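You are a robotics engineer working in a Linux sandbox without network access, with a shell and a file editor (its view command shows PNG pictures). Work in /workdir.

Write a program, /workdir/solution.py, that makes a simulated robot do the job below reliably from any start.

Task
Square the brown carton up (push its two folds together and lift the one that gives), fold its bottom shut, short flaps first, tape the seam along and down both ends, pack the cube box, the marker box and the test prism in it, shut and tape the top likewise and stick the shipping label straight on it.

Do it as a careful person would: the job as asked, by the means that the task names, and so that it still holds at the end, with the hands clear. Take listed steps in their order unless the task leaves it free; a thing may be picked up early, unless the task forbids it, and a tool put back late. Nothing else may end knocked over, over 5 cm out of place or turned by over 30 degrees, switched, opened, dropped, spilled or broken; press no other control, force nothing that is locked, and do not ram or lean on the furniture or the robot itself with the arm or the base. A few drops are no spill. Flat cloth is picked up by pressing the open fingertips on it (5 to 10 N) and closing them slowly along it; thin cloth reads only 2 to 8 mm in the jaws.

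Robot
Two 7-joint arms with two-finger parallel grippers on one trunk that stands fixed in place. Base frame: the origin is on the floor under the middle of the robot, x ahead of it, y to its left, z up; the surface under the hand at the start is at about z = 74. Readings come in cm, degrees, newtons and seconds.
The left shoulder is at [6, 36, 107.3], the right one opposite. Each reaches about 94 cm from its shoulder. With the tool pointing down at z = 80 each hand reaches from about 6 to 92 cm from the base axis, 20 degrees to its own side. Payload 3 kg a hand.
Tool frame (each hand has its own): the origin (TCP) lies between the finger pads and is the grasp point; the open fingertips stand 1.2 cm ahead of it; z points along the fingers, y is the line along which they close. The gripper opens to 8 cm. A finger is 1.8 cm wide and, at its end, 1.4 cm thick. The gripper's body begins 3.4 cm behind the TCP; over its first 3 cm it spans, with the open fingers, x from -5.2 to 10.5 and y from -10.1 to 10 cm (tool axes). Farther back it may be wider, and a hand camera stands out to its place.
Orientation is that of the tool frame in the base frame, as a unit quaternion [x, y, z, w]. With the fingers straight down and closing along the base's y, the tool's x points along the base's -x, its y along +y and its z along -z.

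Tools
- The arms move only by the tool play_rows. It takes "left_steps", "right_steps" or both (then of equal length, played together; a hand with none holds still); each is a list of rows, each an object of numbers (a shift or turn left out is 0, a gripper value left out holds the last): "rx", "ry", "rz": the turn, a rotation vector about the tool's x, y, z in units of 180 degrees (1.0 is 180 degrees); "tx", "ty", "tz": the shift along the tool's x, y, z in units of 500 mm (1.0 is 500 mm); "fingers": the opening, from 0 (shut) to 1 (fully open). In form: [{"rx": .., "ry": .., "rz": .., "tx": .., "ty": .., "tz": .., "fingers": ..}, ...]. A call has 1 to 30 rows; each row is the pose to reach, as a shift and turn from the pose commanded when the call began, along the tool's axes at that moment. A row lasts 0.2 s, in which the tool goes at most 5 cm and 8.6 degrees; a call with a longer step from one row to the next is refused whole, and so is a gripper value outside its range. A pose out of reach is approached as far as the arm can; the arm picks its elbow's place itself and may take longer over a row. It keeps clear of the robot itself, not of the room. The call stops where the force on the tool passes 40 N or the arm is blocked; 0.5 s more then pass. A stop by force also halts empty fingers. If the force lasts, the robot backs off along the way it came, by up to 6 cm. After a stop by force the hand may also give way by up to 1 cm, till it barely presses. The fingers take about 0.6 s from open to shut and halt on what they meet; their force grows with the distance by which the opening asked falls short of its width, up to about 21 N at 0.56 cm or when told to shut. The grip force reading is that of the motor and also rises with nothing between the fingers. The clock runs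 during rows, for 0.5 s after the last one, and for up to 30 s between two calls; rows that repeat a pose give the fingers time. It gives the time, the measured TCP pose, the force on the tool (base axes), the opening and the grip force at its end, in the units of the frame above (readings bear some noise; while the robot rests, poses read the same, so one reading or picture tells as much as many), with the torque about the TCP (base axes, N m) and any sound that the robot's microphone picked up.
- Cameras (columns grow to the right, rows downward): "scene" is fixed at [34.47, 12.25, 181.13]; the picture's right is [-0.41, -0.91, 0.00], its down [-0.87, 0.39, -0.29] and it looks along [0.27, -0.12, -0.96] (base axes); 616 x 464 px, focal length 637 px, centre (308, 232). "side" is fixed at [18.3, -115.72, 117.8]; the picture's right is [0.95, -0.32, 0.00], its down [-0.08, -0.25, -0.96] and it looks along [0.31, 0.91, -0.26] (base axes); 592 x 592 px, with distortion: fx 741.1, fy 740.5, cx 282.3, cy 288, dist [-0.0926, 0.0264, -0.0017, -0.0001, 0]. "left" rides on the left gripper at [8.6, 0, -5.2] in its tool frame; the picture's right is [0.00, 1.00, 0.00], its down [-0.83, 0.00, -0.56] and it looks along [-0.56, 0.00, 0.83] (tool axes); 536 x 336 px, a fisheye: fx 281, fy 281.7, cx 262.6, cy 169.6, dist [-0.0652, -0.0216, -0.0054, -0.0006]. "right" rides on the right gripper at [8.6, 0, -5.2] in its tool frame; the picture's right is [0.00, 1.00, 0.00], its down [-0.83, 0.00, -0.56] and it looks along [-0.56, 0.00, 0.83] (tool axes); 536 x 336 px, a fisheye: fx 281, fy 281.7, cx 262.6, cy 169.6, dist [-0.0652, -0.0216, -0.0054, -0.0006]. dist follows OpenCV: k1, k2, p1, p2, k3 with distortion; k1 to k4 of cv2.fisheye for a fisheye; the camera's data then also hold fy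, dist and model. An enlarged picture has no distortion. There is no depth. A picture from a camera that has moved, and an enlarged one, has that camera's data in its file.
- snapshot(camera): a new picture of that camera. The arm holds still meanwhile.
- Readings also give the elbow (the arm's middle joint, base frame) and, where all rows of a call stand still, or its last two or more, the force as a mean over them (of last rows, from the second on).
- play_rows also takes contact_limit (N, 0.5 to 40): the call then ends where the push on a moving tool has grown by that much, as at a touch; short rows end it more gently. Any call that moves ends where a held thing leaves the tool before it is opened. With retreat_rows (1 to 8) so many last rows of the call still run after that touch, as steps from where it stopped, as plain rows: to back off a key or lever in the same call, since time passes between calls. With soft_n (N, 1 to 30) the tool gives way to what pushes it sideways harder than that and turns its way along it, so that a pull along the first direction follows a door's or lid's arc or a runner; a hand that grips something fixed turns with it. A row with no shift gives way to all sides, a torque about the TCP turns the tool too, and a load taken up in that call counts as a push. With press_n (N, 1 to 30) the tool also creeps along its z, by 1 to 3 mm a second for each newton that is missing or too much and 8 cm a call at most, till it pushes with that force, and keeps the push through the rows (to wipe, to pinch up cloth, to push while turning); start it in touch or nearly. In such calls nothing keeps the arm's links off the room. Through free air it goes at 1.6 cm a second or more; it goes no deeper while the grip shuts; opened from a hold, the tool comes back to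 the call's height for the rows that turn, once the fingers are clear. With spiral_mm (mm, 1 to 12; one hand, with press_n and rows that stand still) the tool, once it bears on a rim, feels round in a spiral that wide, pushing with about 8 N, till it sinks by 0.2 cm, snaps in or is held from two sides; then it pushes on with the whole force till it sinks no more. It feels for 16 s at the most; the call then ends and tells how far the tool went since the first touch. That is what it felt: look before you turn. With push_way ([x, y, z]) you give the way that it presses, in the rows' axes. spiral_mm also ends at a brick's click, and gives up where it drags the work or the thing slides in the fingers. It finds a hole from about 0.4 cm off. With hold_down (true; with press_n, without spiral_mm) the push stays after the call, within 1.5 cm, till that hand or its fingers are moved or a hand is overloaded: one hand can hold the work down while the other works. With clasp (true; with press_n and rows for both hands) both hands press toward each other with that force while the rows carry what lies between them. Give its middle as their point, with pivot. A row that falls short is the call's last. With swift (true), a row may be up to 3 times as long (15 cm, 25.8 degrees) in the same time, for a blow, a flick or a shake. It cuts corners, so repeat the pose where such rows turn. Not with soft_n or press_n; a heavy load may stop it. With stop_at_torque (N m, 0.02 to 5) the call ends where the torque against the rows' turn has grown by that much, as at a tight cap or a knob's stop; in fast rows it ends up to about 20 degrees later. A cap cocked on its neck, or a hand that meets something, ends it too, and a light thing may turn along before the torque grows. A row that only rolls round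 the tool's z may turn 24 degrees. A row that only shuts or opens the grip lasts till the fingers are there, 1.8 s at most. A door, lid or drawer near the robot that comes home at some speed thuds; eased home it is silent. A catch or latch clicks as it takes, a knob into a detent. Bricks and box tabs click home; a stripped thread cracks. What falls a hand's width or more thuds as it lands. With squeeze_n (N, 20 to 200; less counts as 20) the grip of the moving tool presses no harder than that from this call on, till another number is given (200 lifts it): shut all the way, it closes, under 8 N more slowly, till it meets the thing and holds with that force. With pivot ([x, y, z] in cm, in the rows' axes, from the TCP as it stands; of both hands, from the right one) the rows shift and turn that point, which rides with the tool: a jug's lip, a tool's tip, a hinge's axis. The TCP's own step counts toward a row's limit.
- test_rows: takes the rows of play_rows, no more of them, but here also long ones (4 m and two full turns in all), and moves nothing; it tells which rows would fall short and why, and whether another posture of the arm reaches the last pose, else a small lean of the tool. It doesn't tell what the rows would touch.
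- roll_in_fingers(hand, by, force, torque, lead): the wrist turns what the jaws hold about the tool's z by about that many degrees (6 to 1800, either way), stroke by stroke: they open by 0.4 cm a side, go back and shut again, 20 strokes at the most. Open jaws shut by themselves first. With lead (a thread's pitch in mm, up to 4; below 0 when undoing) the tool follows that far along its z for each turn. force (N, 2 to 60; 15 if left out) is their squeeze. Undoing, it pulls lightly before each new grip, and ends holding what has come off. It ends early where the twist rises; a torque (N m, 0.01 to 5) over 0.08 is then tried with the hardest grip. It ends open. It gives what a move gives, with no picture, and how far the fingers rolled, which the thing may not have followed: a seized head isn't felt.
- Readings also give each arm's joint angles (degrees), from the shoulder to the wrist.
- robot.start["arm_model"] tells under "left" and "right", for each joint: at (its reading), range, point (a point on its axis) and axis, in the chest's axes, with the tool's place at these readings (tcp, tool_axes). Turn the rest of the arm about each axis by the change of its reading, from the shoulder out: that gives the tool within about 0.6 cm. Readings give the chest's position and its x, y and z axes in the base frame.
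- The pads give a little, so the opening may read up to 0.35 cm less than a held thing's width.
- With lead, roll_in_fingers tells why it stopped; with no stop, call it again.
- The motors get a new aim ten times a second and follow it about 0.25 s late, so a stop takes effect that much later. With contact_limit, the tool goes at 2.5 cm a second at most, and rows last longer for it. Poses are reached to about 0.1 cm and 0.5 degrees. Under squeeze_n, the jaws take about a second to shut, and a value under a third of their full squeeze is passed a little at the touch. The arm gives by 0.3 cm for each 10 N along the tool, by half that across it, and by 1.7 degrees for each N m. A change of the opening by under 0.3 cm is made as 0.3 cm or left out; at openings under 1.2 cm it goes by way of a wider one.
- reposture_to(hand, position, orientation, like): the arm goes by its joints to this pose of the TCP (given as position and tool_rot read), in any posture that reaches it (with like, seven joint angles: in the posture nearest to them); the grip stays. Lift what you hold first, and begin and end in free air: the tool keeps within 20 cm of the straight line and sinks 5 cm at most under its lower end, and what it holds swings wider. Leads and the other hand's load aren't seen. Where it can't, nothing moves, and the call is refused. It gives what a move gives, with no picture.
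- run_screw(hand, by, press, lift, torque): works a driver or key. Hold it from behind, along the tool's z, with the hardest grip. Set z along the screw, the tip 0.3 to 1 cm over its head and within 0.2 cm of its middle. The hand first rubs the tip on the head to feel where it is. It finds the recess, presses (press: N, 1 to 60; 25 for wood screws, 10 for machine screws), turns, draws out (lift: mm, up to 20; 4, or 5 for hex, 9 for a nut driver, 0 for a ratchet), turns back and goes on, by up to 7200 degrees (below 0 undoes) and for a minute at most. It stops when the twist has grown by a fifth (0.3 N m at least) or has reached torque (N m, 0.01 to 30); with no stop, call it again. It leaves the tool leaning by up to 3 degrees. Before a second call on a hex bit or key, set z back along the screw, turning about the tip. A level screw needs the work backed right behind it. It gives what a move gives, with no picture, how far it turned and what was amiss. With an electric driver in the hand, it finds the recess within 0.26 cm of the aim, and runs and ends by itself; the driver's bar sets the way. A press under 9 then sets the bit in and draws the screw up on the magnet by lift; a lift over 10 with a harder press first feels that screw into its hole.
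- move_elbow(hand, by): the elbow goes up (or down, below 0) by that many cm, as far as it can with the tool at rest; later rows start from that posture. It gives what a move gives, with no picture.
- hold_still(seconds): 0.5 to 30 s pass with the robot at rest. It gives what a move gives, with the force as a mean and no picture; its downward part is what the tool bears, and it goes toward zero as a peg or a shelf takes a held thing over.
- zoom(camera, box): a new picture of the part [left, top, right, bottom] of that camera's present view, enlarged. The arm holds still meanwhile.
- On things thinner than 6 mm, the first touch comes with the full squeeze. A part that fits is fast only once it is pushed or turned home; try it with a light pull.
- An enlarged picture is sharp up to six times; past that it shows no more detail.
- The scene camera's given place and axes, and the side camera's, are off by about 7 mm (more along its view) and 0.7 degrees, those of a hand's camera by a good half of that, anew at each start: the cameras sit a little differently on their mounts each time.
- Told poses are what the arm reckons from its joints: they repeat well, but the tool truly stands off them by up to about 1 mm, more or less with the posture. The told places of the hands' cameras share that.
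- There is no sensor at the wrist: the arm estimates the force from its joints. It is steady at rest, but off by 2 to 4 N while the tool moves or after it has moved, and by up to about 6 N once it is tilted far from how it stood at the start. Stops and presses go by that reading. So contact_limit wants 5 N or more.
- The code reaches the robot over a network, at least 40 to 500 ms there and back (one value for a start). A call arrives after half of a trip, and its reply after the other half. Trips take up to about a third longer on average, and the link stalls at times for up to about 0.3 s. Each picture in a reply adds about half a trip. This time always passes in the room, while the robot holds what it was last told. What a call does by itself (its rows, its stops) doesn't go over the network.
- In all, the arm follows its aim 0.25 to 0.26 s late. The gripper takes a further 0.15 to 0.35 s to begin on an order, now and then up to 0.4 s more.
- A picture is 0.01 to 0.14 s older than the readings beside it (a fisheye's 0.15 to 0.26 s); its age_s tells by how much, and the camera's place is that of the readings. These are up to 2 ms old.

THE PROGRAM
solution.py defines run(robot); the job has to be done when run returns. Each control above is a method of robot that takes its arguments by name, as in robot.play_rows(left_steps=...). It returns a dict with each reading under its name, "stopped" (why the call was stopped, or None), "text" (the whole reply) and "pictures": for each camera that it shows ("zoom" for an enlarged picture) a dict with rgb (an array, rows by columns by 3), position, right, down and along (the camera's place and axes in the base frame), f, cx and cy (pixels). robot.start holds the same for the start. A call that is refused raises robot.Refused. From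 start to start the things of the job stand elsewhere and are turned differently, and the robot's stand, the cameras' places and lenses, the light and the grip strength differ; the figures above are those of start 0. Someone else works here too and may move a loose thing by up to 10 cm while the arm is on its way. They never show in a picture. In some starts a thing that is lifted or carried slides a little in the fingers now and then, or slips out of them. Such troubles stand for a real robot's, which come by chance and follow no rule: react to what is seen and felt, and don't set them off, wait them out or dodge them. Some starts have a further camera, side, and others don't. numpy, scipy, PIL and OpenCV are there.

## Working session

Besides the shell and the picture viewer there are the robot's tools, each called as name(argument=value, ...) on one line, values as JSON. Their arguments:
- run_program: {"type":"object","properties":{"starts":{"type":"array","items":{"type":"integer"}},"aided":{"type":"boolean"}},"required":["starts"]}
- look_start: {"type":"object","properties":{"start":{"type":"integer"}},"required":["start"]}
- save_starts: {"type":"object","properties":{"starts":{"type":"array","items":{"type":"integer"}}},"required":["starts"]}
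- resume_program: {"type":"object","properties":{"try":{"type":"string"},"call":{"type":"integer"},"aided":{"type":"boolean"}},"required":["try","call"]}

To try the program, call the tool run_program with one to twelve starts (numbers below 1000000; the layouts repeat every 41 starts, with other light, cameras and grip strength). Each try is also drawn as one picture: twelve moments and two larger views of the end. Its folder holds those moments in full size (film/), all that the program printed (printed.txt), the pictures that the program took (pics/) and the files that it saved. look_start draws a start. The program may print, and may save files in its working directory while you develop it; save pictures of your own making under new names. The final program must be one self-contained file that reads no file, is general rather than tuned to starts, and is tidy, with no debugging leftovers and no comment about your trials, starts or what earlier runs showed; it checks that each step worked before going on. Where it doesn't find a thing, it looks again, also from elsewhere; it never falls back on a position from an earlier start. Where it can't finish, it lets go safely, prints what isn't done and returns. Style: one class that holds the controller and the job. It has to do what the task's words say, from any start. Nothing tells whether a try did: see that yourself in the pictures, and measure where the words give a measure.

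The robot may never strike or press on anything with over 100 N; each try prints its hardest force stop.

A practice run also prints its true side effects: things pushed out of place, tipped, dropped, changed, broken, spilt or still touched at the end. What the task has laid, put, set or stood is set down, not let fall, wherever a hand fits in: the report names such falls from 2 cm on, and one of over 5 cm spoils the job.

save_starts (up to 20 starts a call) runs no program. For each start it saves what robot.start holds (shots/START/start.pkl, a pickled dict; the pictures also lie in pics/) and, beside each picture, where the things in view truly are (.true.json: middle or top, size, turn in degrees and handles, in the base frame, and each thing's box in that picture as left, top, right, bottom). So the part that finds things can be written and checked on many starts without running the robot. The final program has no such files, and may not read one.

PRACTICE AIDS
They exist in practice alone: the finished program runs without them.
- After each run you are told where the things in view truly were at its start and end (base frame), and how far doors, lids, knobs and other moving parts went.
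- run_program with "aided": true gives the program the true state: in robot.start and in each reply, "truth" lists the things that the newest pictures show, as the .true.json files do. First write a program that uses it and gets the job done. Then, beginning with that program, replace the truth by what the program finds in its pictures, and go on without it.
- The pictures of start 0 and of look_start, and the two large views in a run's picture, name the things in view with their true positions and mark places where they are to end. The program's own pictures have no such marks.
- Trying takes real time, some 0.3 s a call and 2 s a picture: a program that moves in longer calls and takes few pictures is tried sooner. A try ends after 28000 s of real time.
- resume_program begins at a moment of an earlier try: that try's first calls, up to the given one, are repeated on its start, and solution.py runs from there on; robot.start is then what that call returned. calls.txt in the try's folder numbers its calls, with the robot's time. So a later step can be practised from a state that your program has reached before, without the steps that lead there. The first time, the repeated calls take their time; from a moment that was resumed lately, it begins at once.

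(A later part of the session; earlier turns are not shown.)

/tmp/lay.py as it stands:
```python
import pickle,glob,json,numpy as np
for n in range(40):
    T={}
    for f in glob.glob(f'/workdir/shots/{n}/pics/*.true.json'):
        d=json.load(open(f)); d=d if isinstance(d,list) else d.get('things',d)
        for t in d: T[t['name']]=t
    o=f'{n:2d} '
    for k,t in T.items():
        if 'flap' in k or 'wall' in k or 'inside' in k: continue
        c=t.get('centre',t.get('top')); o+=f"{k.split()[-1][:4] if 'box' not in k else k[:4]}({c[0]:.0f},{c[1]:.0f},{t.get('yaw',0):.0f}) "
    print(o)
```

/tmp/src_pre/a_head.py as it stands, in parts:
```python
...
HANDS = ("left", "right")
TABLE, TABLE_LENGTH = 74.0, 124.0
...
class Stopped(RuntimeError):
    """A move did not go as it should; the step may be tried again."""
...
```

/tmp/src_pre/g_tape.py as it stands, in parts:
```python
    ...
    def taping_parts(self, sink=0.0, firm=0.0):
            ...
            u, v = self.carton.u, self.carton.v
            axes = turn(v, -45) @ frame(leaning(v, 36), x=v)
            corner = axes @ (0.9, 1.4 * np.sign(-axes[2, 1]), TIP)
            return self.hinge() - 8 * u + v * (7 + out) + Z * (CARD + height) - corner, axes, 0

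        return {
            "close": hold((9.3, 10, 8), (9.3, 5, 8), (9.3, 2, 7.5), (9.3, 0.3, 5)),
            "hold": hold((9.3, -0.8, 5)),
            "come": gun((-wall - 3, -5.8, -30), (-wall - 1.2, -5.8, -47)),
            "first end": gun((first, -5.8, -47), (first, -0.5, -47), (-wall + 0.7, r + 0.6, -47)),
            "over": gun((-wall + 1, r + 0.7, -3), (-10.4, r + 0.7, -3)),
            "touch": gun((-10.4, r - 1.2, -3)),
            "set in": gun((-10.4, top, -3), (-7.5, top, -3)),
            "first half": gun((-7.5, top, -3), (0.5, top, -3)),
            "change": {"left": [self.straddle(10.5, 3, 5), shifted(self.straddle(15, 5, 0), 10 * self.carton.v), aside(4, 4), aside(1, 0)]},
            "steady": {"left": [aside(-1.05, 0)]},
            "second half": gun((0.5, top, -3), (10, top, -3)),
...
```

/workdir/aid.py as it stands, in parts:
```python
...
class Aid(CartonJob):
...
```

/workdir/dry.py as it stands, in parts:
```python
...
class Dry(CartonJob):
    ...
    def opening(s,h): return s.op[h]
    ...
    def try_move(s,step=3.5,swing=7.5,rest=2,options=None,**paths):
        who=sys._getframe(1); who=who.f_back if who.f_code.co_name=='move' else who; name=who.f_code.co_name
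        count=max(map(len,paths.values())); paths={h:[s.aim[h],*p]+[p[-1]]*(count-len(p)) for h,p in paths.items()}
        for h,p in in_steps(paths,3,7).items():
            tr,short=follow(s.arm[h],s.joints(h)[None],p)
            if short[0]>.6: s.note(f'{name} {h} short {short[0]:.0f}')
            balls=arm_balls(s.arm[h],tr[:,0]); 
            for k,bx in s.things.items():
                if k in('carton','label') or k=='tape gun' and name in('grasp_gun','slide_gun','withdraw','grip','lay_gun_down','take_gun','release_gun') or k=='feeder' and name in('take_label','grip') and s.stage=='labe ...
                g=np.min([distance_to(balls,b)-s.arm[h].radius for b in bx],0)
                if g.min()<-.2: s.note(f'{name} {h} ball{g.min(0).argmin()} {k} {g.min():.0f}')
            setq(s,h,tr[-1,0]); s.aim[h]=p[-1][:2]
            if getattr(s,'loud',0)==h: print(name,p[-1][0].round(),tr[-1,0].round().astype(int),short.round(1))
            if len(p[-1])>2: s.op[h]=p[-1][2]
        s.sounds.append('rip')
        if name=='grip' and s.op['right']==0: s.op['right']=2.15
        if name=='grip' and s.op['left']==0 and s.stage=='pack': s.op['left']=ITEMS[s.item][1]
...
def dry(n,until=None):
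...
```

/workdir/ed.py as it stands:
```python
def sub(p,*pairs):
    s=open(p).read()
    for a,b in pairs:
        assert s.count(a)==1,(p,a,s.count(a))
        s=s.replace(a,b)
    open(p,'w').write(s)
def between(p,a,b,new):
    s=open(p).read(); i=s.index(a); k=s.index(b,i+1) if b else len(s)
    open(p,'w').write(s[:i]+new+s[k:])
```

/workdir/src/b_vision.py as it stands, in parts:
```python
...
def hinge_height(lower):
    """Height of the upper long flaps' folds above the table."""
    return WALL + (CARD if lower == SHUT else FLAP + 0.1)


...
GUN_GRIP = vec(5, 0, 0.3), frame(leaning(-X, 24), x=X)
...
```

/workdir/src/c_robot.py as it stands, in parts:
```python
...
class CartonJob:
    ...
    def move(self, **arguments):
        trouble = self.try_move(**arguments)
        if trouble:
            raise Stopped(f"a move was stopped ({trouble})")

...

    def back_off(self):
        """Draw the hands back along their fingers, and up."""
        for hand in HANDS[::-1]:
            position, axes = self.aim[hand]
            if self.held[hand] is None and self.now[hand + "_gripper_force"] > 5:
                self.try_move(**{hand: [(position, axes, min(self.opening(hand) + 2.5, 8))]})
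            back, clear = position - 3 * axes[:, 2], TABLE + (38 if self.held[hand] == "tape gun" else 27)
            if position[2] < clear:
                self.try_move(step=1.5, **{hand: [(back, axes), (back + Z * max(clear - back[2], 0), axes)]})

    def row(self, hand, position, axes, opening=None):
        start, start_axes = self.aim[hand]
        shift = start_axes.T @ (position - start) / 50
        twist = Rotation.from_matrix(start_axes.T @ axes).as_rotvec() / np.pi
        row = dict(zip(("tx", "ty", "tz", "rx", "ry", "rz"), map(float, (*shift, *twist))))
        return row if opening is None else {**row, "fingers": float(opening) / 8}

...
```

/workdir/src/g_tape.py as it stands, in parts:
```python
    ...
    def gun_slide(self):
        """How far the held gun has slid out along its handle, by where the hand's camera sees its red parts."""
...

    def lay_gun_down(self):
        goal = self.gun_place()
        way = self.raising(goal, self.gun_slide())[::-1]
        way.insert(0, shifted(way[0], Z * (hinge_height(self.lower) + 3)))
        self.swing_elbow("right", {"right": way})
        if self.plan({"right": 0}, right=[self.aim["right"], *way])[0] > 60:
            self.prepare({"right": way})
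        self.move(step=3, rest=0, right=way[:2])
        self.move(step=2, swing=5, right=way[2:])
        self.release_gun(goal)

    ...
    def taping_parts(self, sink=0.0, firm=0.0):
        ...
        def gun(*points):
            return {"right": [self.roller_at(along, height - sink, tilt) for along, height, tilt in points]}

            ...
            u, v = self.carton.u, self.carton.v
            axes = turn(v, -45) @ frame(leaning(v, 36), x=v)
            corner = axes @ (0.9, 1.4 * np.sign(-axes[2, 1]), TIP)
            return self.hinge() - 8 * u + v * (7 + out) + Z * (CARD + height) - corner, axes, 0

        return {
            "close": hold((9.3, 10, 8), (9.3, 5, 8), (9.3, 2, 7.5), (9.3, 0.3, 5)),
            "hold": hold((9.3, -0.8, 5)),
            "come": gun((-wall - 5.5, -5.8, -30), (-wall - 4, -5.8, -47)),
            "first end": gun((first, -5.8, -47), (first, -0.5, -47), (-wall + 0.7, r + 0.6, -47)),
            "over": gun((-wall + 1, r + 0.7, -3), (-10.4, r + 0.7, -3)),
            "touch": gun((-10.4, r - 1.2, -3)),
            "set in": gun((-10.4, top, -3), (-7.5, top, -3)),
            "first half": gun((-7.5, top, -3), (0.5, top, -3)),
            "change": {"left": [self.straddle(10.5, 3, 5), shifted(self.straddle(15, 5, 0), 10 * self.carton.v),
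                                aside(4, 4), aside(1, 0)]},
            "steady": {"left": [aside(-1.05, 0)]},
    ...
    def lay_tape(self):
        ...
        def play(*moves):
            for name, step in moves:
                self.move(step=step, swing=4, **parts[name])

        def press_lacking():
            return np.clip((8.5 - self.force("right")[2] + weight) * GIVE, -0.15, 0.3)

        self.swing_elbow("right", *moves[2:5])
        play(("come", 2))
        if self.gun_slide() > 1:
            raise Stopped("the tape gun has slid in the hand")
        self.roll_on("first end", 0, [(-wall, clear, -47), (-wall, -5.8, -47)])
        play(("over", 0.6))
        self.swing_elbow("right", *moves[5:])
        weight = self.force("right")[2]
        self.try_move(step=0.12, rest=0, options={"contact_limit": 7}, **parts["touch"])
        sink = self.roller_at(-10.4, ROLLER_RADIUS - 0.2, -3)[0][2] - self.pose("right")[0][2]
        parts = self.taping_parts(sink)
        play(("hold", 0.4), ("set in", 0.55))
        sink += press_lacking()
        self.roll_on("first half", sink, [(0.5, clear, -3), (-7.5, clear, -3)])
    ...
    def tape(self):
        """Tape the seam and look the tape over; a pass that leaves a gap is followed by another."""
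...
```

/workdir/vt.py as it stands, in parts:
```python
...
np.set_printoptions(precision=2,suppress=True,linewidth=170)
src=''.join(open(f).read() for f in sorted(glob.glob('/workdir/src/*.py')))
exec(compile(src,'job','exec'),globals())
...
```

resume_program(try="084_start122", call=483, aided=true)

```text
start 122: the program crashed; ended at 1241 s after 1 calls; force stops 0; side effects: parcel back top is still touched; parcel front top is still touched; parcel gun is still touched; picture: runs/086_start122/film.png
truly, at the start (base frame, cm): brown carton middle [55.0, 7.3, 74.2], turned -74.0 degrees; cube box middle [43.2, 25.7, 75.5], turned -100.0 degrees; brown carton inside top [50.7, 6.0, 82.3], turned -74.0 degrees; marker box middle [44.2, 44.8, 75.7], turned 163.0 degrees; test prism middle [53.4, 26.2, 75.8], turned -44.0 degrees; shipping label middle [60.2, 40.5, 81.5], turned -80.0 degrees; label feeder middle [62.7, 40.9, 77.7], turned -80.0 degrees; brown carton back top flap middle [68.3, -5.5, 75.1], turned to 0.0 degrees (shut 90.0, open 0.0); brown carton back wall middle [59.5, -8.1, 75.1], turned to 178.0 degrees (shut 90.0, open 0.0); brown carton front top flap middle [63.8, 9.8, 74.2], turned to 0.0 degrees (shut 90.0, open 0.0); brown carton left top flap middle [62.6, 12.6, 74.8], turned to 0.0 degrees (shut 90.0, open 0.0); brown carton right top flap middle [68.7, -8.5, 74.5], turned to -0.0 degrees (shut 90.0, open 0.0); brown carton left wall middle [54.2, 10.1, 74.8], turned to 2.0 degrees (shut 90.0, open 0.0); brown carton right wall middle [60.3, -11.0, 74.5], turned to 2.0 degrees (shut 90.0, open 0.0); leaflet middle [90.6, -3.6, 87.3], turned -92.0 degrees; brown carton back bottom flap middle [50.7, -10.6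, 75.1], turned to 0.0 degrees (shut 90.0, open 0.0)
truly, at the end (base frame, cm): brown carton middle [58.9, -13.8, 79.2], turned -74.0 degrees; shipping label middle [60.2, 40.5, 81.5], turned -80.0 degrees; brown carton left top flap middle [49.3, -9.4, 83.9], turned to 90.1 degrees (shut 90.0, open 0.0); red tape gun middle [58.6, -42.3, 91.2], turned 21.0 degrees; brown carton left wall middle [48.0, -5.5, 79.2], turned to 88.1 degrees (shut 90.0, open 0.0); brown carton front top flap middle [55.0, -14.9, 84.3], turned to 90.3 degrees (shut 90.0, open 0.0); brown carton back top flap middle [47.2, -17.7, 84.3], turned to 90.3 degrees (shut 90.0, open 0.0); brown carton back wall middle [43.3, -18.8, 79.2], turned to 91.9 degrees (shut 90.0, open 0.0); brown carton back bottom flap middle [47.2, -17.7, 74.2], turned to 90.0 degrees (shut 90.0, open 0.0); brown carton right top flap middle [53.0, -23.1, 83.9], turned to 90.8 degrees (shut 90.0, open 0.0); brown carton right bottom flap middle [53.0, -23.1, 74.5], turned to 89.7 degrees (shut 90.0, open 0.0); brown carton right wall middle [54.2, -27.0, 79.2], turned to 88.1 degrees (shut 90.0, open 0.0); leaflet middle [90.6, -3.6, 87.3], turned -92.0 degrees
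truly, parts that move: brown carton back top flap turns from 90 (shut) to 0 (open) degrees: 0 at the start, 0 to 90.3 on the way, 90.3 at the end; brown carton back wall turns from 90 (shut) to 0 (open) degrees: 178 at the start, 91.9 to 178 on the way, 91.9 at the end; brown carton front top flap turns from 90 (shut) to 0 (open) degrees: 0 at the start, 0 to 90.3 on the way, 90.3 at the end; brown carton left top flap turns from 90 (shut) to 0 (open) degrees: 0 at the start, 0 to 90.1 on the way, 90.1 at the end; brown carton right top flap turns from 90 (shut) to 0 (open) degrees: -0 at the start, -0 to 90.8 on the way, 90.8 at the end; brown carton left wall turns from 90 (shut) to 0 (open) degrees: 2 at the start, 2 to 88.1 on the way, 88.1 at the end; brown carton right wall turns from 90 (shut) to 0 (open) degrees: 2 at the start, 2 to 88.1 on the way, 88.1 at the end; brown carton back bottom flap turns from 90 (shut) to 0 (open) degrees: 0 at the start, 0 to 90 on the way, 90 at the end
Traceback (most recent call last):
  File "solution.py", line 2525, in run
    job.near_edge, job.left_end, job.right_end, lx, ly, lyaw = TABV
                                                               ^^^^
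NameError: name 'TABV' is not defined. Did you mean: 'TABLE'?
```

```bash
cd /workdir; echo 'TABV = [38, 57, -67, 83, -3.3, -2]' >> pr2.py; ./mk from=081_start69:long2 pr2.py; cat v/dry_?.txt | cut -c1-200
```

```text
resume 081_start69 call 386
0 xe 39.333333333333336 st [ 54.33 -13.  ] legs 143 cpu 34 tape:play right short 1
2 xe 30.666666666666657 st [ 50.17 -13.  ] legs 160 cpu 38 turn:clasp cost 35
4 xe 38.66666666666666 st [ 53.67 -13.  ] legs 156 cpu 31 tape:grasp_gun cost 24 | pack:DRAG cube [-2.  3.] 0
6 xe 49.0 st [61. -7.] legs 152 cpu 36 pack:DRAG mark [4. 6.] 30
8 xe 38.33333333333333 st [ 53.33 -13.  ] legs 148 cpu 29 
10 xe 44.0 st [ 57.5 -11. ] legs 146 cpu 33 pack:DRAG mark [-2.  3.] 0
1 xe 52.333333333333336 st [ 62.83 -11.  ] legs 150 cpu 31 tape:grasp_gun cost 24 | pack:DRAG cube [0. 7.] 0 | pack:DRAG mark [-2. -3.] 30
3 xe 44.33333333333333 st [ 57.83 -11.  ] legs 143 cpu 33 
5 xe 39.0 st [ 54. -13.] legs 150 cpu 36 square:open_walls left ball24 feeder -1 | tape:grasp_gun cost 23 | pack:DRAG cube [-4.  2.] -30 | tape2:play left ball20 feeder -0
7 xe 49.33333333333333 st [61.33 -9.  ] legs 154 cpu 36 pack:DRAG cube [-2.  4.] 0 | pack:DRAG mark [-9.  5.] 0
9 xe 39.666666666666664 st [ 54.67 -13.  ] legs 149 cpu 34 tape:play right short 4
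11 xe 40.666666666666664 st [ 54.17 -13.  ] legs 152 cpu 35 tape:grasp_gun cost 24 | pack:drag_item left ball27 feeder -1 | pack:drag_item left ball27 feeder -0 | pack:DRAG test [-3.  0.] 0
```

resume_program(try="084_start122", call=483, aided=true)

```text
start 122: the program crashed; ended at 1241 s after 1 calls; force stops 0; side effects: parcel back top is still touched; parcel front top is still touched; parcel gun is still touched; picture: runs/087_start122/film.png
truly, at the start (base frame, cm): brown carton middle [55.0, 7.3, 74.2], turned -74.0 degrees; cube box middle [43.2, 25.7, 75.5], turned -100.0 degrees; brown carton inside top [50.7, 6.0, 82.3], turned -74.0 degrees; marker box middle [44.2, 44.8, 75.7], turned 163.0 degrees; test prism middle [53.4, 26.2, 75.8], turned -44.0 degrees; shipping label middle [60.2, 40.5, 81.5], turned -80.0 degrees; label feeder middle [62.7, 40.9, 77.7], turned -80.0 degrees; brown carton back top flap middle [68.3, -5.5, 75.1], turned to 0.0 degrees (shut 90.0, open 0.0); brown carton back wall middle [59.5, -8.1, 75.1], turned to 178.0 degrees (shut 90.0, open 0.0); brown carton front top flap middle [63.8, 9.8, 74.2], turned to 0.0 degrees (shut 90.0, open 0.0); brown carton left top flap middle [62.6, 12.6, 74.8], turned to 0.0 degrees (shut 90.0, open 0.0); brown carton right top flap middle [68.7, -8.5, 74.5], turned to -0.0 degrees (shut 90.0, open 0.0); brown carton left wall middle [54.2, 10.1, 74.8], turned to 2.0 degrees (shut 90.0, open 0.0); brown carton right wall middle [60.3, -11.0, 74.5], turned to 2.0 degrees (shut 90.0, open 0.0); leaflet middle [90.6, -3.6, 87.3], turned -92.0 degrees; brown carton back bottom flap middle [50.7, -10.6, 75.1], turned to 0.0 degrees (shut 90.0, open 0.0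)
truly, at the end (base frame, cm): brown carton middle [58.9, -13.8, 79.2], turned -74.0 degrees; shipping label middle [60.2, 40.5, 81.5], turned -80.0 degrees; brown carton left top flap middle [49.3, -9.4, 83.9], turned to 90.1 degrees (shut 90.0, open 0.0); red tape gun middle [58.4, -42.4, 91.1], turned 124.0 degrees; brown carton left wall middle [48.0, -5.5, 79.2], turned to 88.1 degrees (shut 90.0, open 0.0); brown carton front top flap middle [55.0, -14.9, 84.3], turned to 90.3 degrees (shut 90.0, open 0.0); brown carton back top flap middle [47.2, -17.7, 84.3], turned to 90.3 degrees (shut 90.0, open 0.0); brown carton back wall middle [43.3, -18.8, 79.2], turned to 91.9 degrees (shut 90.0, open 0.0); brown carton back bottom flap middle [47.2, -17.7, 74.2], turned to 90.0 degrees (shut 90.0, open 0.0); brown carton right top flap middle [53.0, -23.1, 83.9], turned to 90.8 degrees (shut 90.0, open 0.0); brown carton right bottom flap middle [53.0, -23.1, 74.5], turned to 89.7 degrees (shut 90.0, open 0.0); brown carton right wall middle [54.2, -27.0, 79.2], turned to 88.1 degrees (shut 90.0, open 0.0); leaflet middle [90.6, -3.6, 87.3], turned -92.0 degrees
truly, parts that move: brown carton back top flap turns from 90 (shut) to 0 (open) degrees: 0 at the start, 0 to 90.3 on the way, 90.3 at the end; brown carton back wall turns from 90 (shut) to 0 (open) degrees: 178 at the start, 91.9 to 178 on the way, 91.9 at the end; brown carton front top flap turns from 90 (shut) to 0 (open) degrees: 0 at the start, 0 to 90.3 on the way, 90.3 at the end; brown carton left top flap turns from 90 (shut) to 0 (open) degrees: 0 at the start, 0 to 90.1 on the way, 90.1 at the end; brown carton right top flap turns from 90 (shut) to 0 (open) degrees: -0 at the start, -0 to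 90.8 on the way, 90.8 at the end; brown carton left wall turns from 90 (shut) to 0 (open) degrees: 2 at the start, 2 to 88.1 on the way, 88.1 at the end; brown carton right wall turns from 90 (shut) to 0 (open) degrees: 2 at the start, 2 to 88.1 on the way, 88.1 at the end; brown carton back bottom flap turns from 90 (shut) to 0 (open) degrees: 0 at the start, 0 to 90 on the way, 90 at the end
Traceback (most recent call last):
  File "solution.py", line 2528, in run
    c = place(*T["inside"]["top"][:2], T["brown carton"]["yaw"]); job.note_carton(c, job.carton.shape); job.station = place(*c.at[:2], STATION_YAW)
               ~^^^^^^^^^^
KeyError: 'inside'
```

```bash
cd /workdir; sed -i 's/place(\*T\["inside"\]\["top"\]\[:2\], T\["brown carton"\]\["yaw"\])/place(51.1, -16.0, -74)/' pr2.py; ./mk from=081_start69:long2 pr2.py; ls -la v/d?.txt; cat v/d[0-3].txt | sort -n | grep -E "tape2?:" | cut -c1-200
```

```text
resume 081_start69 call 386
-rw-r--r-- 1 agent agent  475 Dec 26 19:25 v/d0.txt
-rw-r--r-- 1 agent agent  485 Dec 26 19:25 v/d1.txt
-rw-r--r-- 1 agent agent 4077 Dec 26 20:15 v/d2.txt
-rw-r--r-- 1 agent agent 3399 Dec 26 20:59 v/d3.txt
1 xe 52.333333333333336 st [ 62.83 -11.  ] legs 154 cpu 41 tape:grasp_gun cost 23 | pack:DRAG cube [0. 7.] 0 | pack:DRAG mark [-2. -3.] 30
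2 xe 30.666666666666657 st [ 50.17 -13.  ] legs 158 cpu 47 tape:grasp_gun cost 22 | turn:clasp cost 35
5 xe 39.0 st [ 54. -13.] legs 140 cpu 33 square:open_walls left ball24 feeder -1 | pack:take_item left ball20 feeder -1 | pack:grip left ball20 feeder -1 | pack:withdraw left ball20 feeder -1 | tape2:
5 xe 39.0 st [ 54. -13.] legs 151 cpu 32 square:open_walls left ball24 feeder -1 | pack:DRAG cube [-4.  2.] -30 | tape2:play left ball20 feeder -0
13 xe 43.666666666666664 st [ 57.17 -11.  ] legs 128 cpu 31 tape:grasp_gun cost 31 | pack:withdraw left ball31 feeder -1 | tidy:withdraw right short 3
17 xe 49.0 st [ 61. -13.] legs 140 cpu 28 tape:grasp_gun cost 22
22 xe 44.0 st [ 57.5 -15. ] legs 149 cpu 34 tape:grasp_gun cost 24 | pack:DRAG test [-2.  3.] 0
31 xe 39.33333333333334 st [ 54.33 -13.  ] legs 185 cpu 45 tape:grasp_gun cost 111 | tape:FAIL the arms have no posture for the next move in tape>attempt>take_gun>grasp_gun | pack:hover_over_item cost
38 xe 43.0 st [ 56.5 -11. ] legs 138 cpu 31 tape:grasp_gun cost 30 | tidy:withdraw right short 4
38 xe 43.0 st [ 56.5 -11. ] legs 155 cpu 31 tape:grasp_gun cost 23
39 xe 35.99999999999999 st [ 54. -13.] legs 139 cpu 31 tape2:play left ball20 feeder -1
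39 xe 35.99999999999999 st [ 54. -13.] legs 146 cpu 31 tape2:play left ball20 feeder -1
```

resume_program(try="084_start122", call=483, aided=true)

```text
start 122: the program crashed; ended at 1349 s after 37 calls; force stops 0; side effects: none; picture: runs/088_start122/film.png
truly, at the start (base frame, cm): brown carton middle [55.0, 7.3, 74.2], turned -74.0 degrees; cube box middle [43.2, 25.7, 75.5], turned -100.0 degrees; brown carton inside top [50.7, 6.0, 82.3], turned -74.0 degrees; marker box middle [44.2, 44.8, 75.7], turned 163.0 degrees; test prism middle [53.4, 26.2, 75.8], turned -44.0 degrees; shipping label middle [60.2, 40.5, 81.5], turned -80.0 degrees; label feeder middle [62.7, 40.9, 77.7], turned -80.0 degrees; brown carton back top flap middle [68.3, -5.5, 75.1], turned to 0.0 degrees (shut 90.0, open 0.0); brown carton back wall middle [59.5, -8.1, 75.1], turned to 178.0 degrees (shut 90.0, open 0.0); brown carton front top flap middle [63.8, 9.8, 74.2], turned to 0.0 degrees (shut 90.0, open 0.0); brown carton left top flap middle [62.6, 12.6, 74.8], turned to 0.0 degrees (shut 90.0, open 0.0); brown carton right top flap middle [68.7, -8.5, 74.5], turned to -0.0 degrees (shut 90.0, open 0.0); brown carton left wall middle [54.2, 10.1, 74.8], turned to 2.0 degrees (shut 90.0, open 0.0); brown carton right wall middle [60.3, -11.0, 74.5], turned to 2.0 degrees (shut 90.0, open 0.0); leaflet middle [90.6, -3.6, 87.3], turned -92.0 degrees; brown carton back bottom flap middle [50.7, -10.6, 75.1], turned to 0.0 degrees (shut 90.0, open 0.0)
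truly, at the end (base frame, cm): brown carton middle [59.0, -13.8, 79.2], turned -74.0 degrees; shipping label middle [60.2, 40.5, 81.5], turned -80.0 degrees; brown carton left top flap middle [49.3, -9.4, 83.9], turned to 90.0 degrees (shut 90.0, open 0.0); brown carton right top flap middle [53.1, -23.2, 83.9], turned to 90.8 degrees (shut 90.0, open 0.0); brown carton back top flap middle [47.3, -17.7, 84.3], turned to 90.1 degrees (shut 90.0, open 0.0); brown carton left wall middle [48.1, -5.6, 79.2], turned to 88.1 degrees (shut 90.0, open 0.0); brown carton right wall middle [54.3, -27.0, 79.2], turned to 88.1 degrees (shut 90.0, open 0.0); brown carton back wall middle [43.4, -18.8, 79.2], turned to 91.9 degrees (shut 90.0, open 0.0); brown carton front top flap middle [55.1, -14.9, 84.3], turned to 90.3 degrees (shut 90.0, open 0.0)
truly, parts that move: brown carton back top flap turns from 90 (shut) to 0 (open) degrees: 0 at the start, 0 to 90.3 on the way, 90.1 at the end; brown carton back wall turns from 90 (shut) to 0 (open) degrees: 178 at the start, 91.9 to 178 on the way, 91.9 at the end; brown carton front top flap turns from 90 (shut) to 0 (open) degrees: 0 at the start, 0 to 90.3 on the way, 90.3 at the end; brown carton left top flap turns from 90 (shut) to 0 (open) degrees: 0 at the start, 0 to 90.1 on the way, 90 at the end; brown carton right top flap turns from 90 (shut) to 0 (open) degrees: -0 at the start, -0 to 90.8 on the way, 90.8 at the end; brown carton left wall turns from 90 (shut) to 0 (open) degrees: 2 at the start, 2 to 88.1 on the way, 88.1 at the end; brown carton right wall turns from 90 (shut) to 0 (open) degrees: 2 at the start, 2 to 88.1 on the way, 88.1 at the end; brown carton back bottom flap turns from 90 (shut) to 0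 (open) degrees: 0 at the start, 0 to 90 on the way, 90 at the end
slide 0.00
gun slide handle [-0.7 -0.   0. ] centre [ 8.7  1.7 -0. ]
laid True 408
slide 0.00
gun slide handle [-0.6  0.  -0. ] centre [ 8.7  1.7 -0. ]
down True 413
LOST C[59.0, -13.8, 79.2] y-74 t90 w[88.1] b-,-,-,- t90,91,90,90 
Traceback (most recent call last):
  File "solution.py", line 2532, in run
    job.look_at_upright(job.lower, SHUT, FOLDED); print(job.true_carton(), job.T.get("red tape gun"))
    ~~~~~~~~~~~~~~~~~~~^^^^^^^^^^^^^^^^^^^^^^^^^
  File "solution.py", line 1197, in look_at_upright
    return self.look_at_carton(lambda values: upright_shape(values[0], lower, values[1:]),
           ~~~~~~~~~~~~~~~~~~~^^^^^^^^^^^^^^^^^^^^^^^^^^^^^^^^^^^^^^^^^^^^^^^^^^^^^^^^^^^^
  File "solution.py", line 2456, in look_at_carton
    c = CartonJob.look_at_carton(self, *a, **k)
  File "solution.py", line 1189, in look_at_carton
    raise Unseen("the carton is not as it should be")
<run_path>.Unseen: the carton is not as it should be
```

```bash
cd /workdir; cat > pr3.py <<'EOF'

_take = Aid.take_gun
def take_gun(self):
    if getattr(self, "did", 0): return _take(self)
    self.did = 1
    keep = GUN_GRIP[0].copy(); GUN_GRIP[0][0] -= 4
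    try: _take(self)
    finally: GUN_GRIP[0][:] = keep
Aid.take_gun = take_gun
EOF
./mk from=081_start69:long2 first=tape2 last=tape2 pr3.py; sleep 200; cat v/dry_?.txt | sort -n| cut -c1-230 | grep -E "tape2?:"; cat v/dry_?.txt | wc -l
```

```text
resume 081_start69 call 386
0 xe 39.333333333333336 st [ 54.33 -13.  ] legs 143 cpu 34 tape:play right short 1
1 xe 52.333333333333336 st [ 62.83 -11.  ] legs 150 cpu 31 tape:grasp_gun cost 24 | pack:DRAG cube [0. 7.] 0 | pack:DRAG mark [-2. -3.] 30
4 xe 38.66666666666666 st [ 53.67 -13.  ] legs 156 cpu 31 tape:grasp_gun cost 24 | pack:DRAG cube [-2.  3.] 0
5 xe 39.0 st [ 54. -13.] legs 150 cpu 36 square:open_walls left ball24 feeder -1 | tape:grasp_gun cost 23 | pack:DRAG cube [-4.  2.] -30 | tape2:play left ball20 feeder -0
9 xe 39.666666666666664 st [ 54.67 -13.  ] legs 149 cpu 34 tape:play right short 4
11 xe 40.666666666666664 st [ 54.17 -13.  ] legs 152 cpu 35 tape:grasp_gun cost 24 | pack:drag_item left ball27 feeder -1 | pack:drag_item left ball27 feeder -0 | pack:DRAG test [-3.  0.] 0
15 xe 38.666666666666664 st [ 53.67 -13.  ] legs 142 cpu 30 tape:grasp_gun cost 23 | pack:DRAG cube [-2.  3.] 0
16 xe 39.333333333333336 st [ 54.33 -13.  ] legs 146 cpu 32 tape:play right short 1
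17 xe 49.0 st [ 61. -13.] legs 141 cpu 30 tape:grasp_gun cost 23
18 xe 39.333333333333336 st [ 54.33 -13.  ] legs 151 cpu 30 tape:grasp_gun cost 23 | pack:DRAG test [-4.  2.] 0
20 xe 39.00000000000001 st [ 54. -13.] legs 147 cpu 35 tape:grasp_gun cost 22 | pack:DRAG mark [-2. -3.] 0
22 xe 44.0 st [ 57.5 -15. ] legs 148 cpu 36 tape:grasp_gun cost 22 | pack:DRAG test [-2.  3.] 0
23 xe 39.333333333333336 st [ 54.33 -13.  ] legs 150 cpu 32 tape:grasp_gun cost 23
24 xe 37.66666666666667 st [ 54.17 -13.  ] legs 143 cpu 34 square:open_walls left ball28 marker box -0 | tape:grasp_gun cost 23
30 xe 44.333333333333336 st [ 57.83 -15.  ] legs 152 cpu 33 tape:grasp_gun cost 26 | pack:DRAG cube [-2.  4.] 0
33 xe 38.666666666666664 st [ 53.67 -13.  ] legs 148 cpu 25 tape:grasp_gun cost 23 | pack:DRAG mark [-2.  3.] 0
34 xe 31.666666666666668 st [ 51.17 -13.  ] legs 143 cpu 35 tape:grasp_gun cost 23 | turn:clasp cost 29
39 xe 35.99999999999999 st [ 54. -13.] legs 147 cpu 37 tape:grasp_gun cost 24 | tape:play right short 1 | tape2:play left ball20 feeder -1
59
```

resume_program(try="081_start69", call=386, aided=true)

```text
start 69: the program ran to its end; ended at 1126 s after 86 calls; force stops 0; side effects: none; picture: runs/089_start69/film.png
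truly, at the start (base frame, cm): brown carton middle [49.1, -13.5, 74.2], turned -57.0 degrees; cube box middle [69.3, 2.4, 75.5], turned -80.0 degrees; brown carton inside top [45.3, -16.0, 82.3], turned -57.0 degrees; marker box middle [50.7, 10.6, 75.7], turned 60.0 degrees; test prism middle [46.1, 31.1, 75.8], turned 76.0 degrees; shipping label middle [71.2, 22.0, 81.5], turned -74.0 degrees; brown carton back bottom flap middle [50.1, -31.9, 75.1], turned to 0.0 degrees (shut 90.0, open 0.0); brown carton back wall middle [57.7, -27.0, 75.1], turned to 178.0 degrees (shut 90.0, open 0.0); brown carton front bottom flap middle [41.4, -18.5, 74.2], turned to 0.0 degrees (shut 90.0, open 0.0); brown carton right bottom flap middle [52.0, -34.3, 74.5], turned to -0.0 degrees (shut 90.0, open 0.0); brown carton left bottom flap middle [40.1, -15.8, 74.8], turned to 0.0 degrees (shut 90.0, open 0.0); brown carton left wall middle [47.4, -11.0, 74.8], turned to 2.0 degrees (shut 90.0, open 0.0); brown carton back top flap middle [65.4, -22.0, 75.1], turned to 0.0 degrees (shut 90.0, open 0.0); brown carton front top flap middle [56.7, -8.6, 74.2], turned to 0.0 degrees (shut 90.0, open 0.0); brown carton left top flap middle [54.8, -6.3, 74.8], turned to 0.0 degrees (shut 90.0, open 0.0); label feeder middle [73.7, 22.7, 77.7], turned -74.0 degrees
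truly, at the end (base frame, cm): brown carton middle [59.1, -18.0, 79.2], turned -78.0 degrees; cube box middle [50.1, -12.2, 76.2], turned -175.0 degrees; brown carton inside top [51.1, -19.7, 74.8], turned -78.0 degrees; marker box middle [50.6, -20.3, 76.3], turned 1.0 degrees; test prism middle [49.6, -21.6, 79.7], turned 93.0 degrees; shipping label middle [71.2, 22.0, 81.5], turned -74.0 degrees; brown carton back top flap middle [46.4, -21.1, 86.7], turned to 53.3 degrees (shut 90.0, open 0.0); brown carton right top flap middle [52.6, -26.9, 84.0], turned to 89.1 degrees (shut 90.0, open 0.0); brown carton front top flap middle [56.0, -18.7, 86.8], turned to 51.8 degrees (shut 90.0, open 0.0); brown carton back wall middle [43.2, -21.8, 79.2], turned to 91.2 degrees (shut 90.0, open 0.0); brown carton right wall middle [53.5, -30.8, 79.2], turned to 88.8 degrees (shut 90.0, open 0.0); brown carton left top flap middle [49.7, -12.9, 84.0], turned to 88.1 degrees (shut 90.0, open 0.0); brown carton left wall middle [48.8, -9.0, 79.2], turned to 88.8 degrees (shut 90.0, open 0.0); brown carton right bottom flap middle [52.6, -26.9, 74.5], turned to 89.7 degrees (shut 90.0, open 0.0); brown carton back bottom flap middle [47.1, -20.9, 74.2], turned to 90.0 degrees (shut 90.0, open 0.0)
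truly, parts that move: brown carton back bottom flap turns from 90 (shut) to 0 (open) degrees: 0 at the start, -95.7 to 90.3 on the way, 90 at the end; brown carton back wall turns from 90 (shut) to 0 (open) degrees: 178 at the start, 45 to 178 on the way, 91.2 at the end; brown carton front bottom flap turns from 90 (shut) to 0 (open) degrees: 0 at the start, -90 to 90.4 on the way, 90 at the end; brown carton right bottom flap turns from 90 (shut) to 0 (open) degrees: -0 at the start, -0 to 151.3 on the way, 89.7 at the end; brown carton left bottom flap turns from 90 (shut) to 0 (open) degrees: 0 at the start, 0 to 152.1 on the way, 89.7 at the end; brown carton left wall turns from 90 (shut) to 0 (open) degrees: 2 at the start, 2 to 135 on the way, 88.8 at the end; brown carton back top flap turns from 90 (shut) to 0 (open) degrees: 0 at the start, -88.9 to 90.3 on the way, 53.3 at the end; brown carton front top flap turns from 90 (shut) to 0 (open) degrees: 0 at the start, -93.2 to 90.3 on the way, 51.8 at the end
slide 3.75
gun slide handle [ 3.5 -0.1  0.1] centre [12.8  1.7 -0.7]
STOPPED 412 in lay_tape: the tape gun has slid in the hand
!! 413 the tape gun slipped out of the hand: stopped in row 12 (right hand): the held thing left the tool; the commanded pose is now the measured one
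FAILED in tape2 call 413: the tape gun slipped out of the hand
done:
```

```bash
cd /workdir; grep -vE "^## (plan|saw)" runs/089_start69/log.txt | sed -n 14,50p | cut -c1-260
```

```text
403 repo t979 l[ 49.1 -10.7  96. ] F[ 4.5 -0.9 -2. ] g7.99 q[ 38  20   9 110  -1  46 -31] r[ 54.5 -55.8  86.1] F[-1.2 -0.6  2.1] g7.97 q[-39  35  27 104 -33  83 -16]
404 repo t980 l[ 49.1 -10.7  96. ] F[ 3.5 -0.6 -0.7] g7.99 q[ 38  20   9 110  -1  46 -31] r[ 59.3 -57.4  89.2] F[-1.5 -1.3  1.3] g7.97 q[-70  52  65 100 -54  88  -2]
## costs [27]
405 play t983 l[ 49.1 -10.7  96. ] F[ 2.8 -1.5 -1.7] g7.99 q[ 38  20   9 110  -1  46 -31] r[ 59.3 -57.4  77.2] F[-0.9 -1.4  1.5] g5.47 q[-64  62  55  99 -61  79   1]
406 play t984 l[ 49.1 -10.7  96. ] F[ 2.8 -1.4 -1.7] g7.99 q[ 38  20   9 110  -1  46 -31] r[ 59.3 -57.4  77.2] F[-1.  -1.6  2. ] g2.21 q[-64  61  55  99 -61  79   1]
407 play t988 l[ 49.2 -10.7  86.7] F[-0.   2.2  6.3] g4.94 q[ 39  29   8 112  -3  35 -30] r[ 59.3 -57.4  77.2] F[-1.  -1.9  2.2] g2.21 q[-64  62  55  99 -61  79   1]
408 play t990 l[ 49.2 -10.7  85.8] F[ 2.6 -0.6 10.1] g4.85 q[ 39  30   8 112  -3  34 -30] r[ 59.3 -57.4  77.2] F[-0.8 -1.8  2. ] g2.21 q[-64  62  55  99 -61  79   1]
409 play t997 l[ 49.2 -10.7  85.8] F[ 3.1  0.3 10.2] g4.90 q[ 39  30   8 112  -3  34 -30] r[ 56.  -44.7  98.8] F[-0.2  1.4 -6.4] g2.21 q[-113   76   82  144 -147   18   65]
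410 move t998 l[ 49.2 -10.7  85.8] F[ 3.1 -0.6 10. ] g4.90 q[ 39  30   8 112  -3  34 -30] r[ 56.  -44.8  98.8] F[ 0.7  0.4 -6.4] g2.21 q[-112   72   83  142 -150   16   73]
411 play t1002 l[ 49.2 -10.7  85.8] F[ 3.8 -0.3 10.5] g4.92 q[ 39  30   8 112  -3  34 -30] r[ 57.5 -51.7  89.2] F[0.7 0.2 2.4] g2.21 q[ -99   78   57  120 -126  -21   76]
## slide 3.75
## gun slide handle [ 3.5 -0.1  0.1] centre [12.8  1.7 -0.7]
## STOPPED 412 in lay_tape: the tape gun has slid in the hand
## !! 413 the tape gun slipped out of the hand: stopped in row 12 (right hand): the held thing left the tool; the commanded pose is now the measured one
## FAILED in tape2 call 413: the tape gun slipped out of the hand
Traceback (most recent call last):
  File "solution.py", line 596, in attempt
    action(*arguments, **named)
    ~~~~~~^^^^^^^^^^^^^^^^^^^^^
  File "solution.py", line 2421, in told
    try: action(*a, **k)
         ~~~~~~^^^^^^^^^
  File "solution.py", line 2428, in lay_tape
    CartonJob.lay_tape(self)
    ~~~~~~~~~~~~~~~~~~^^^^^^
  File "solution.py", line 1941, in lay_tape
    raise Stopped("the tape gun has slid in the hand")
<run_path>.Stopped: the tape gun has slid in the hand

During handling of the above exception, another exception occurred:

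Traceback (most recent call last):
  File "solution.py", line 2495, in run
    step()
    ~~~~^^
  File "solution.py", line 1998, in tape
    laid = self.attempt(self.take_gun) and self.attempt(self.lay_tape)
```

View /workdir/runs/089_start69/film.png

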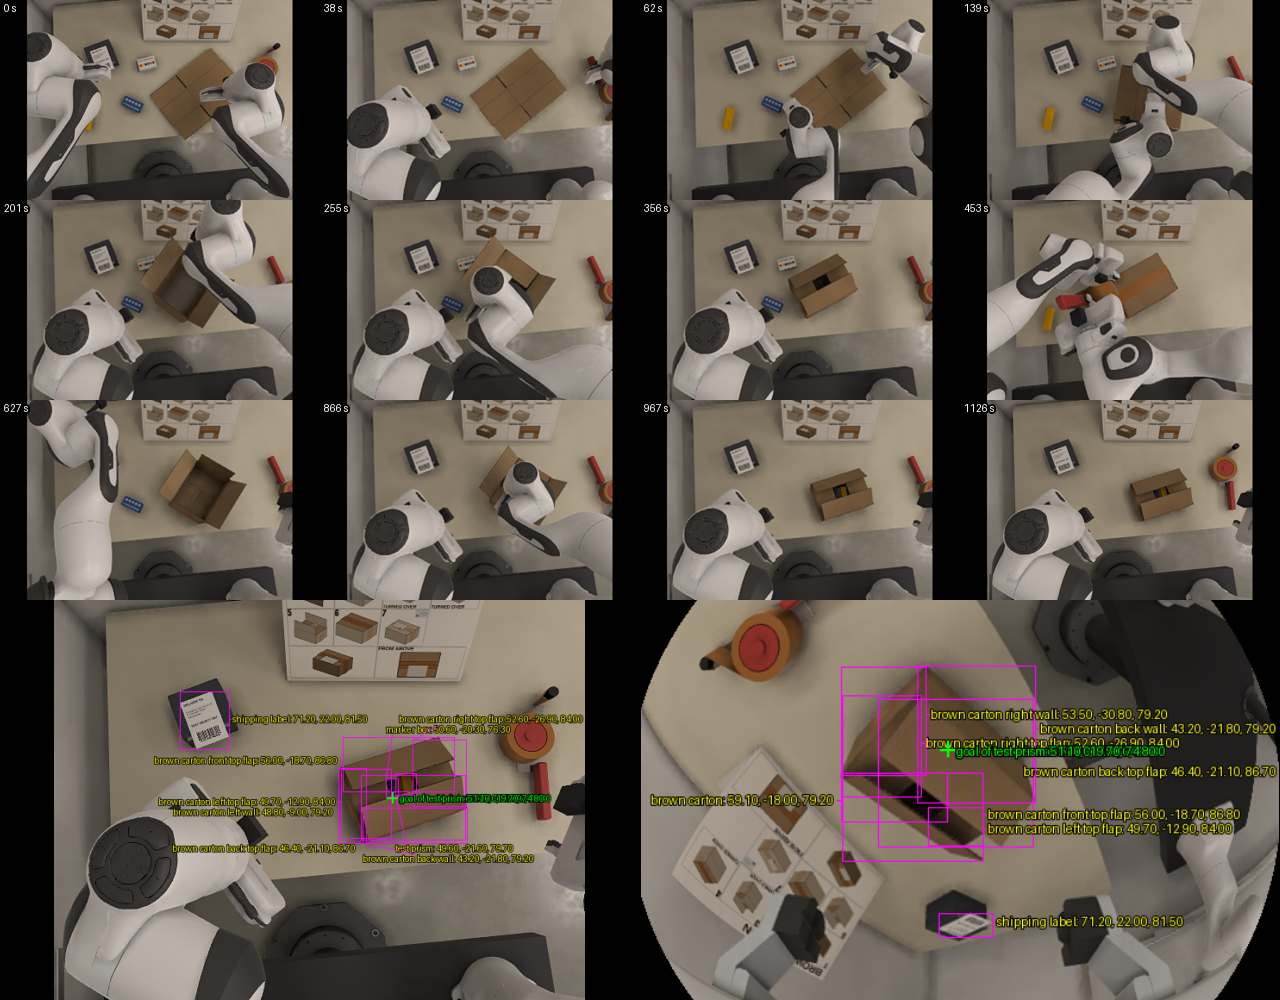

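```bash
cd /workdir; python - <<'EOF'
from ed import *
between('src/c_robot.py','    def back_off(self):','    def row(','''    def back_off(self):
        """Draw the hands back along their fingers, and up; a thing that slips out meanwhile is looked for later."""
        for hand in HANDS[::-1]:
            position, axes = self.aim[hand]
            back, clear = position - 3 * axes[:, 2], TABLE + (38 if self.held[hand] == "tape gun" else 27)
            with suppress(Stopped):
                if self.held[hand] is None and self.now[hand + "_gripper_force"] > 5:
                    self.try_move(**{hand: [(position, axes, min(self.opening(hand) + 2.5, 8))]})
                if position[2] < clear:
                    self.try_move(step=1.5, **{hand: [(back, axes), (back + Z * max(clear - back[2], 0), axes)]})

''')
sub('src/g_tape.py',
('def lay_gun_down(self):','def lay_gun_down(self, over_carton=True):'),
('Z * (hinge_height(self.lower) + 3)))','Z * (hinge_height(self.lower) + 3) * over_carton))'),
('''            raise Stopped("the tape gun has slid''','''            self.lay_gun_down(over_carton=False)
            raise Stopped("the tape gun has slid'''))
sub('dry.py',("name=who.f_code.co_name\n        count","name=who.f_code.co_name; name+=':'+who.f_locals['name'] if name=='play' else ''\n        count"))
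EOF
python lint.py; export OMP_NUM_THREADS=1
mkdir -p /tmp/o && sed 's#/workdir/src/#/workdir/old/src_084/#' vt.py > /tmp/o/vt.py && cp dry.py /tmp/o/ 
(PYTHONPATH=/workdir python /tmp/o/dry.py 0 9 16 39 > v/o.txt 2>&1 &); python dry.py 0 9 16 39; sleep 8; echo old; cat v/o.txt; cat v/dry_?.txt | grep -c FAIL
```

```text
lint done 2337 lines, longest 120
0 xe 39.333333333333336 st [ 54.33 -13.  ] legs 143 cpu 33 tape:play:leave right short 1
9 xe 39.666666666666664 st [ 54.67 -13.  ] legs 149 cpu 35 tape:play:leave right short 4
16 xe 39.333333333333336 st [ 54.33 -13.  ] legs 146 cpu 31 tape:play:leave right short 1
39 xe 35.99999999999999 st [ 54. -13.] legs 147 cpu 33 tape:grasp_gun cost 24 | tape:play:leave right short 1 | tape2:play:steady left ball20 feeder -1 | tape2:play:let go left ball20 feeder -1
old
Traceback (most recent call last):
  File "/tmp/o/dry.py", line 2, in <module>
    from vt import *
  File "/tmp/o/vt.py", line 2, in <module>
    import pickle,glob,time,numpy as np,cv2
ModuleNotFoundError: No module named 'cv2'
0
```

```bash
cd /workdir; export OMP_NUM_THREADS=1; echo $PYTHONPATH; PYTHONPATH=$PYTHONPATH:/workdir python /tmp/o/dry.py 0 9 16 39 > v/o.txt 2>&1 &
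cd /workdir; cat > x10.py <<'EOF'
from dry import *
j=dry(9,'tape'); j.loud='right'; j.tape()
EOF
python x10.py | grep -E "play|elbow|roll_on|lay"; wait; cat v/o.txt
```

```text
play:come [ 65. -44.  97.] [  97  -69 -118  112 -124  -22   89] [0.]
roll_on [ 64. -39. 104.] [  92  -62 -107  122 -119  -16   90] [0.]
play:over [ 59. -27. 113.] [  81  -51  -76  139 -128   16   85] [0.]
lay_tape [ 59. -27. 111.] [  83  -53  -78  139 -133   18   87] [0.]
play:set in [ 58. -24. 111.] [  85  -53  -77  141 -133   22   90] [0.]
roll_on [ 56. -17. 110.] [  92  -51  -72  145 -133   32   97] [0.]
roll_on [ 53.  -8. 110.] [ 104  -46  -70  145 -129   43  104] [0.]
play:round [45. 14. 99.] [120  40 -60 119 -80  48  66] [0.1]
roll_on [45. 14. 94.] [117  46 -56 118 -79  47  71] [0.]
play:cut [ 48.   6. 104.] [ 131   13  -81  133 -103   36  102] [0.]
play:leave [ 47.   7. 115.] [ 131  -26  -69  131 -107   60   89] [4.3]
play:back [ 63. -37. 114.] [  79  -62  -81  134 -111   16   50] [0.]
lay_gun_down [ 63. -37.  95.] [  86  -85 -102  133 -150   22   62] [0.]
lay_gun_down [ 61. -57.  77.] [ 118  -63 -125   95  -60   80    1] [0.]
0 xe 39.333333333333336 st [ 54.33 -13.  ] legs 140 cpu 33 
9 xe 39.666666666666664 st [ 54.67 -13.  ] legs 147 cpu 32 
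16 xe 39.333333333333336 st [ 54.33 -13.  ] legs 146 cpu 33 
39 xe 35.99999999999999 st [ 54. -13.] legs 147 cpu 33 tape:grasp_gun cost 22 | tape2:play:steady left ball20 feeder -1 | tape2:play:let go left ball20 feeder -1
```

```bash
cd /workdir; python - <<'EOF'
from ed import *
sub('src/g_tape.py',
('"come": gun((-wall - 5.5, -5.8, -30), (-wall - 4, -5.8, -47)),','"come": gun((-wall - 3, -5.8, -30), (-wall - 1.2, -5.8, -47)),'),
('''        play(("come", 2))
        if self.gun_slide() > 1:
            self.lay_gun_down(over_carton=False)
            raise Stopped("the tape gun has slid in the hand")
''','''        for pose in parts["come"]["right"]:
            self.move(step=2, swing=4, right=[pose])
            if self.gun_slide() > 1:
                self.lay_gun_down(over_carton=False)
                raise Stopped("the tape gun has slid in the hand")
'''))
EOF
python lint.py; diff -r old/src_084 src; ./mk from=081_start69:long2 first=tape2 last=tape2 pr3.py; export OMP_NUM_THREADS=1;  (python dry.py 0 9 16 39 5 18 > v/o.txt 2>&1 &)
```

```text
lint done 2338 lines, longest 120
diff -r old/src_084/b_vision.py src/b_vision.py
223a224
> GUN_ROLL = disc(12.3, 2.8, 4.8, 0.5, 2 * GUN_LEVEL - 0.5)
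diff -r old/src_084/c_robot.py src/c_robot.py
98c98
<         """Draw the hands back along their fingers, and up."""
---
>         """Draw the hands back along their fingers, and up; a thing that slips out meanwhile is looked for later."""
101,102d100
<             if self.held[hand] is None and self.now[hand + "_gripper_force"] > 5:
<                 self.try_move(**{hand: [(position, axes, min(self.opening(hand) + 2.5, 8))]})
104,105c102,106
<             if position[2] < clear:
<                 self.try_move(step=1.5, **{hand: [(back, axes), (back + Z * max(clear - back[2], 0), axes)]})
---
>             with suppress(Stopped):
>                 if self.held[hand] is None and self.now[hand + "_gripper_force"] > 5:
>                     self.try_move(**{hand: [(position, axes, min(self.opening(hand) + 2.5, 8))]})
>                 if position[2] < clear:
>                     self.try_move(step=1.5, **{hand: [(back, axes), (back + Z * max(clear - back[2], 0), axes)]})
diff -r old/src_084/g_tape.py src/g_tape.py
15c15
<         self.wait(0.5)
---
>         self.grip(right=8)
112c112
<         """Lift the fallen gun by its butt, and lay it right side up on the right of the table."""
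---
>         """Find the fallen gun; unless it lies well, lift it by its butt and lay it right side up on the right."""
115a116,117
>         if lying and lying.score > 0.7 and 3 < np.linalg.norm(lying.at - self.gun.at) < 14:
>             return self.note_gun(lying)
148c150,165
<     def raising(self, gun):
---
>     def gun_slide(self):
>         """How far the held gun has slid out along its handle, by where the hand's camera sees its red parts."""
>         view, (position, axes) = self.picture("right"), self.pose("right")
>         red = colour_mask(view, "red")
> 
>         def overlap(slide):
>             handle, hub, roll = (
>                 outline(view, [position + (part + (slide, 0, -GUN_LEVEL) - GUN_GRIP[0]) @ GUN_GRIP[1] @ axes.T])[0]
>                 for part in (*GUN_RED, GUN_ROLL))
>             drawn = np.maximum(hub, handle * (1 - roll))
>             return (drawn * red).sum() / (np.maximum(drawn, red).sum() + 1)
> 
>         slide = max(np.arange(0, 10, 0.25), key=overlap)
>         return slide if overlap(slide) > 0.3 else 0.0
> 
>     def raising(self, gun, slide=0.0):
157c174
<             poses.append((at + axes @ (GUN_GRIP[0] - nose), axes @ GUN_GRIP[1]))
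---
>             poses.append((at + axes @ (GUN_GRIP[0] - slide * X - nose), axes @ GUN_GRIP[1]))
171c188
<     def lay_gun_down(self):
---
>     def lay_gun_down(self, over_carton=True):
173,174c190,191
<         way = self.raising(goal)[::-1]
<         way.insert(0, shifted(way[0], Z * (hinge_height(self.lower) + 3)))
---
>         way = self.raising(goal, self.gun_slide())[::-1]
>         way.insert(0, shifted(way[0], Z * (hinge_height(self.lower) + 3) * over_carton))
261c278,282
<         play(("come", 2))
---
>         for pose in parts["come"]["right"]:
>             self.move(step=2, swing=4, right=[pose])
>             if self.gun_slide() > 1:
>                 self.lay_gun_down(over_carton=False)
>                 raise Stopped("the tape gun has slid in the hand")
resume 081_start69 call 386
```

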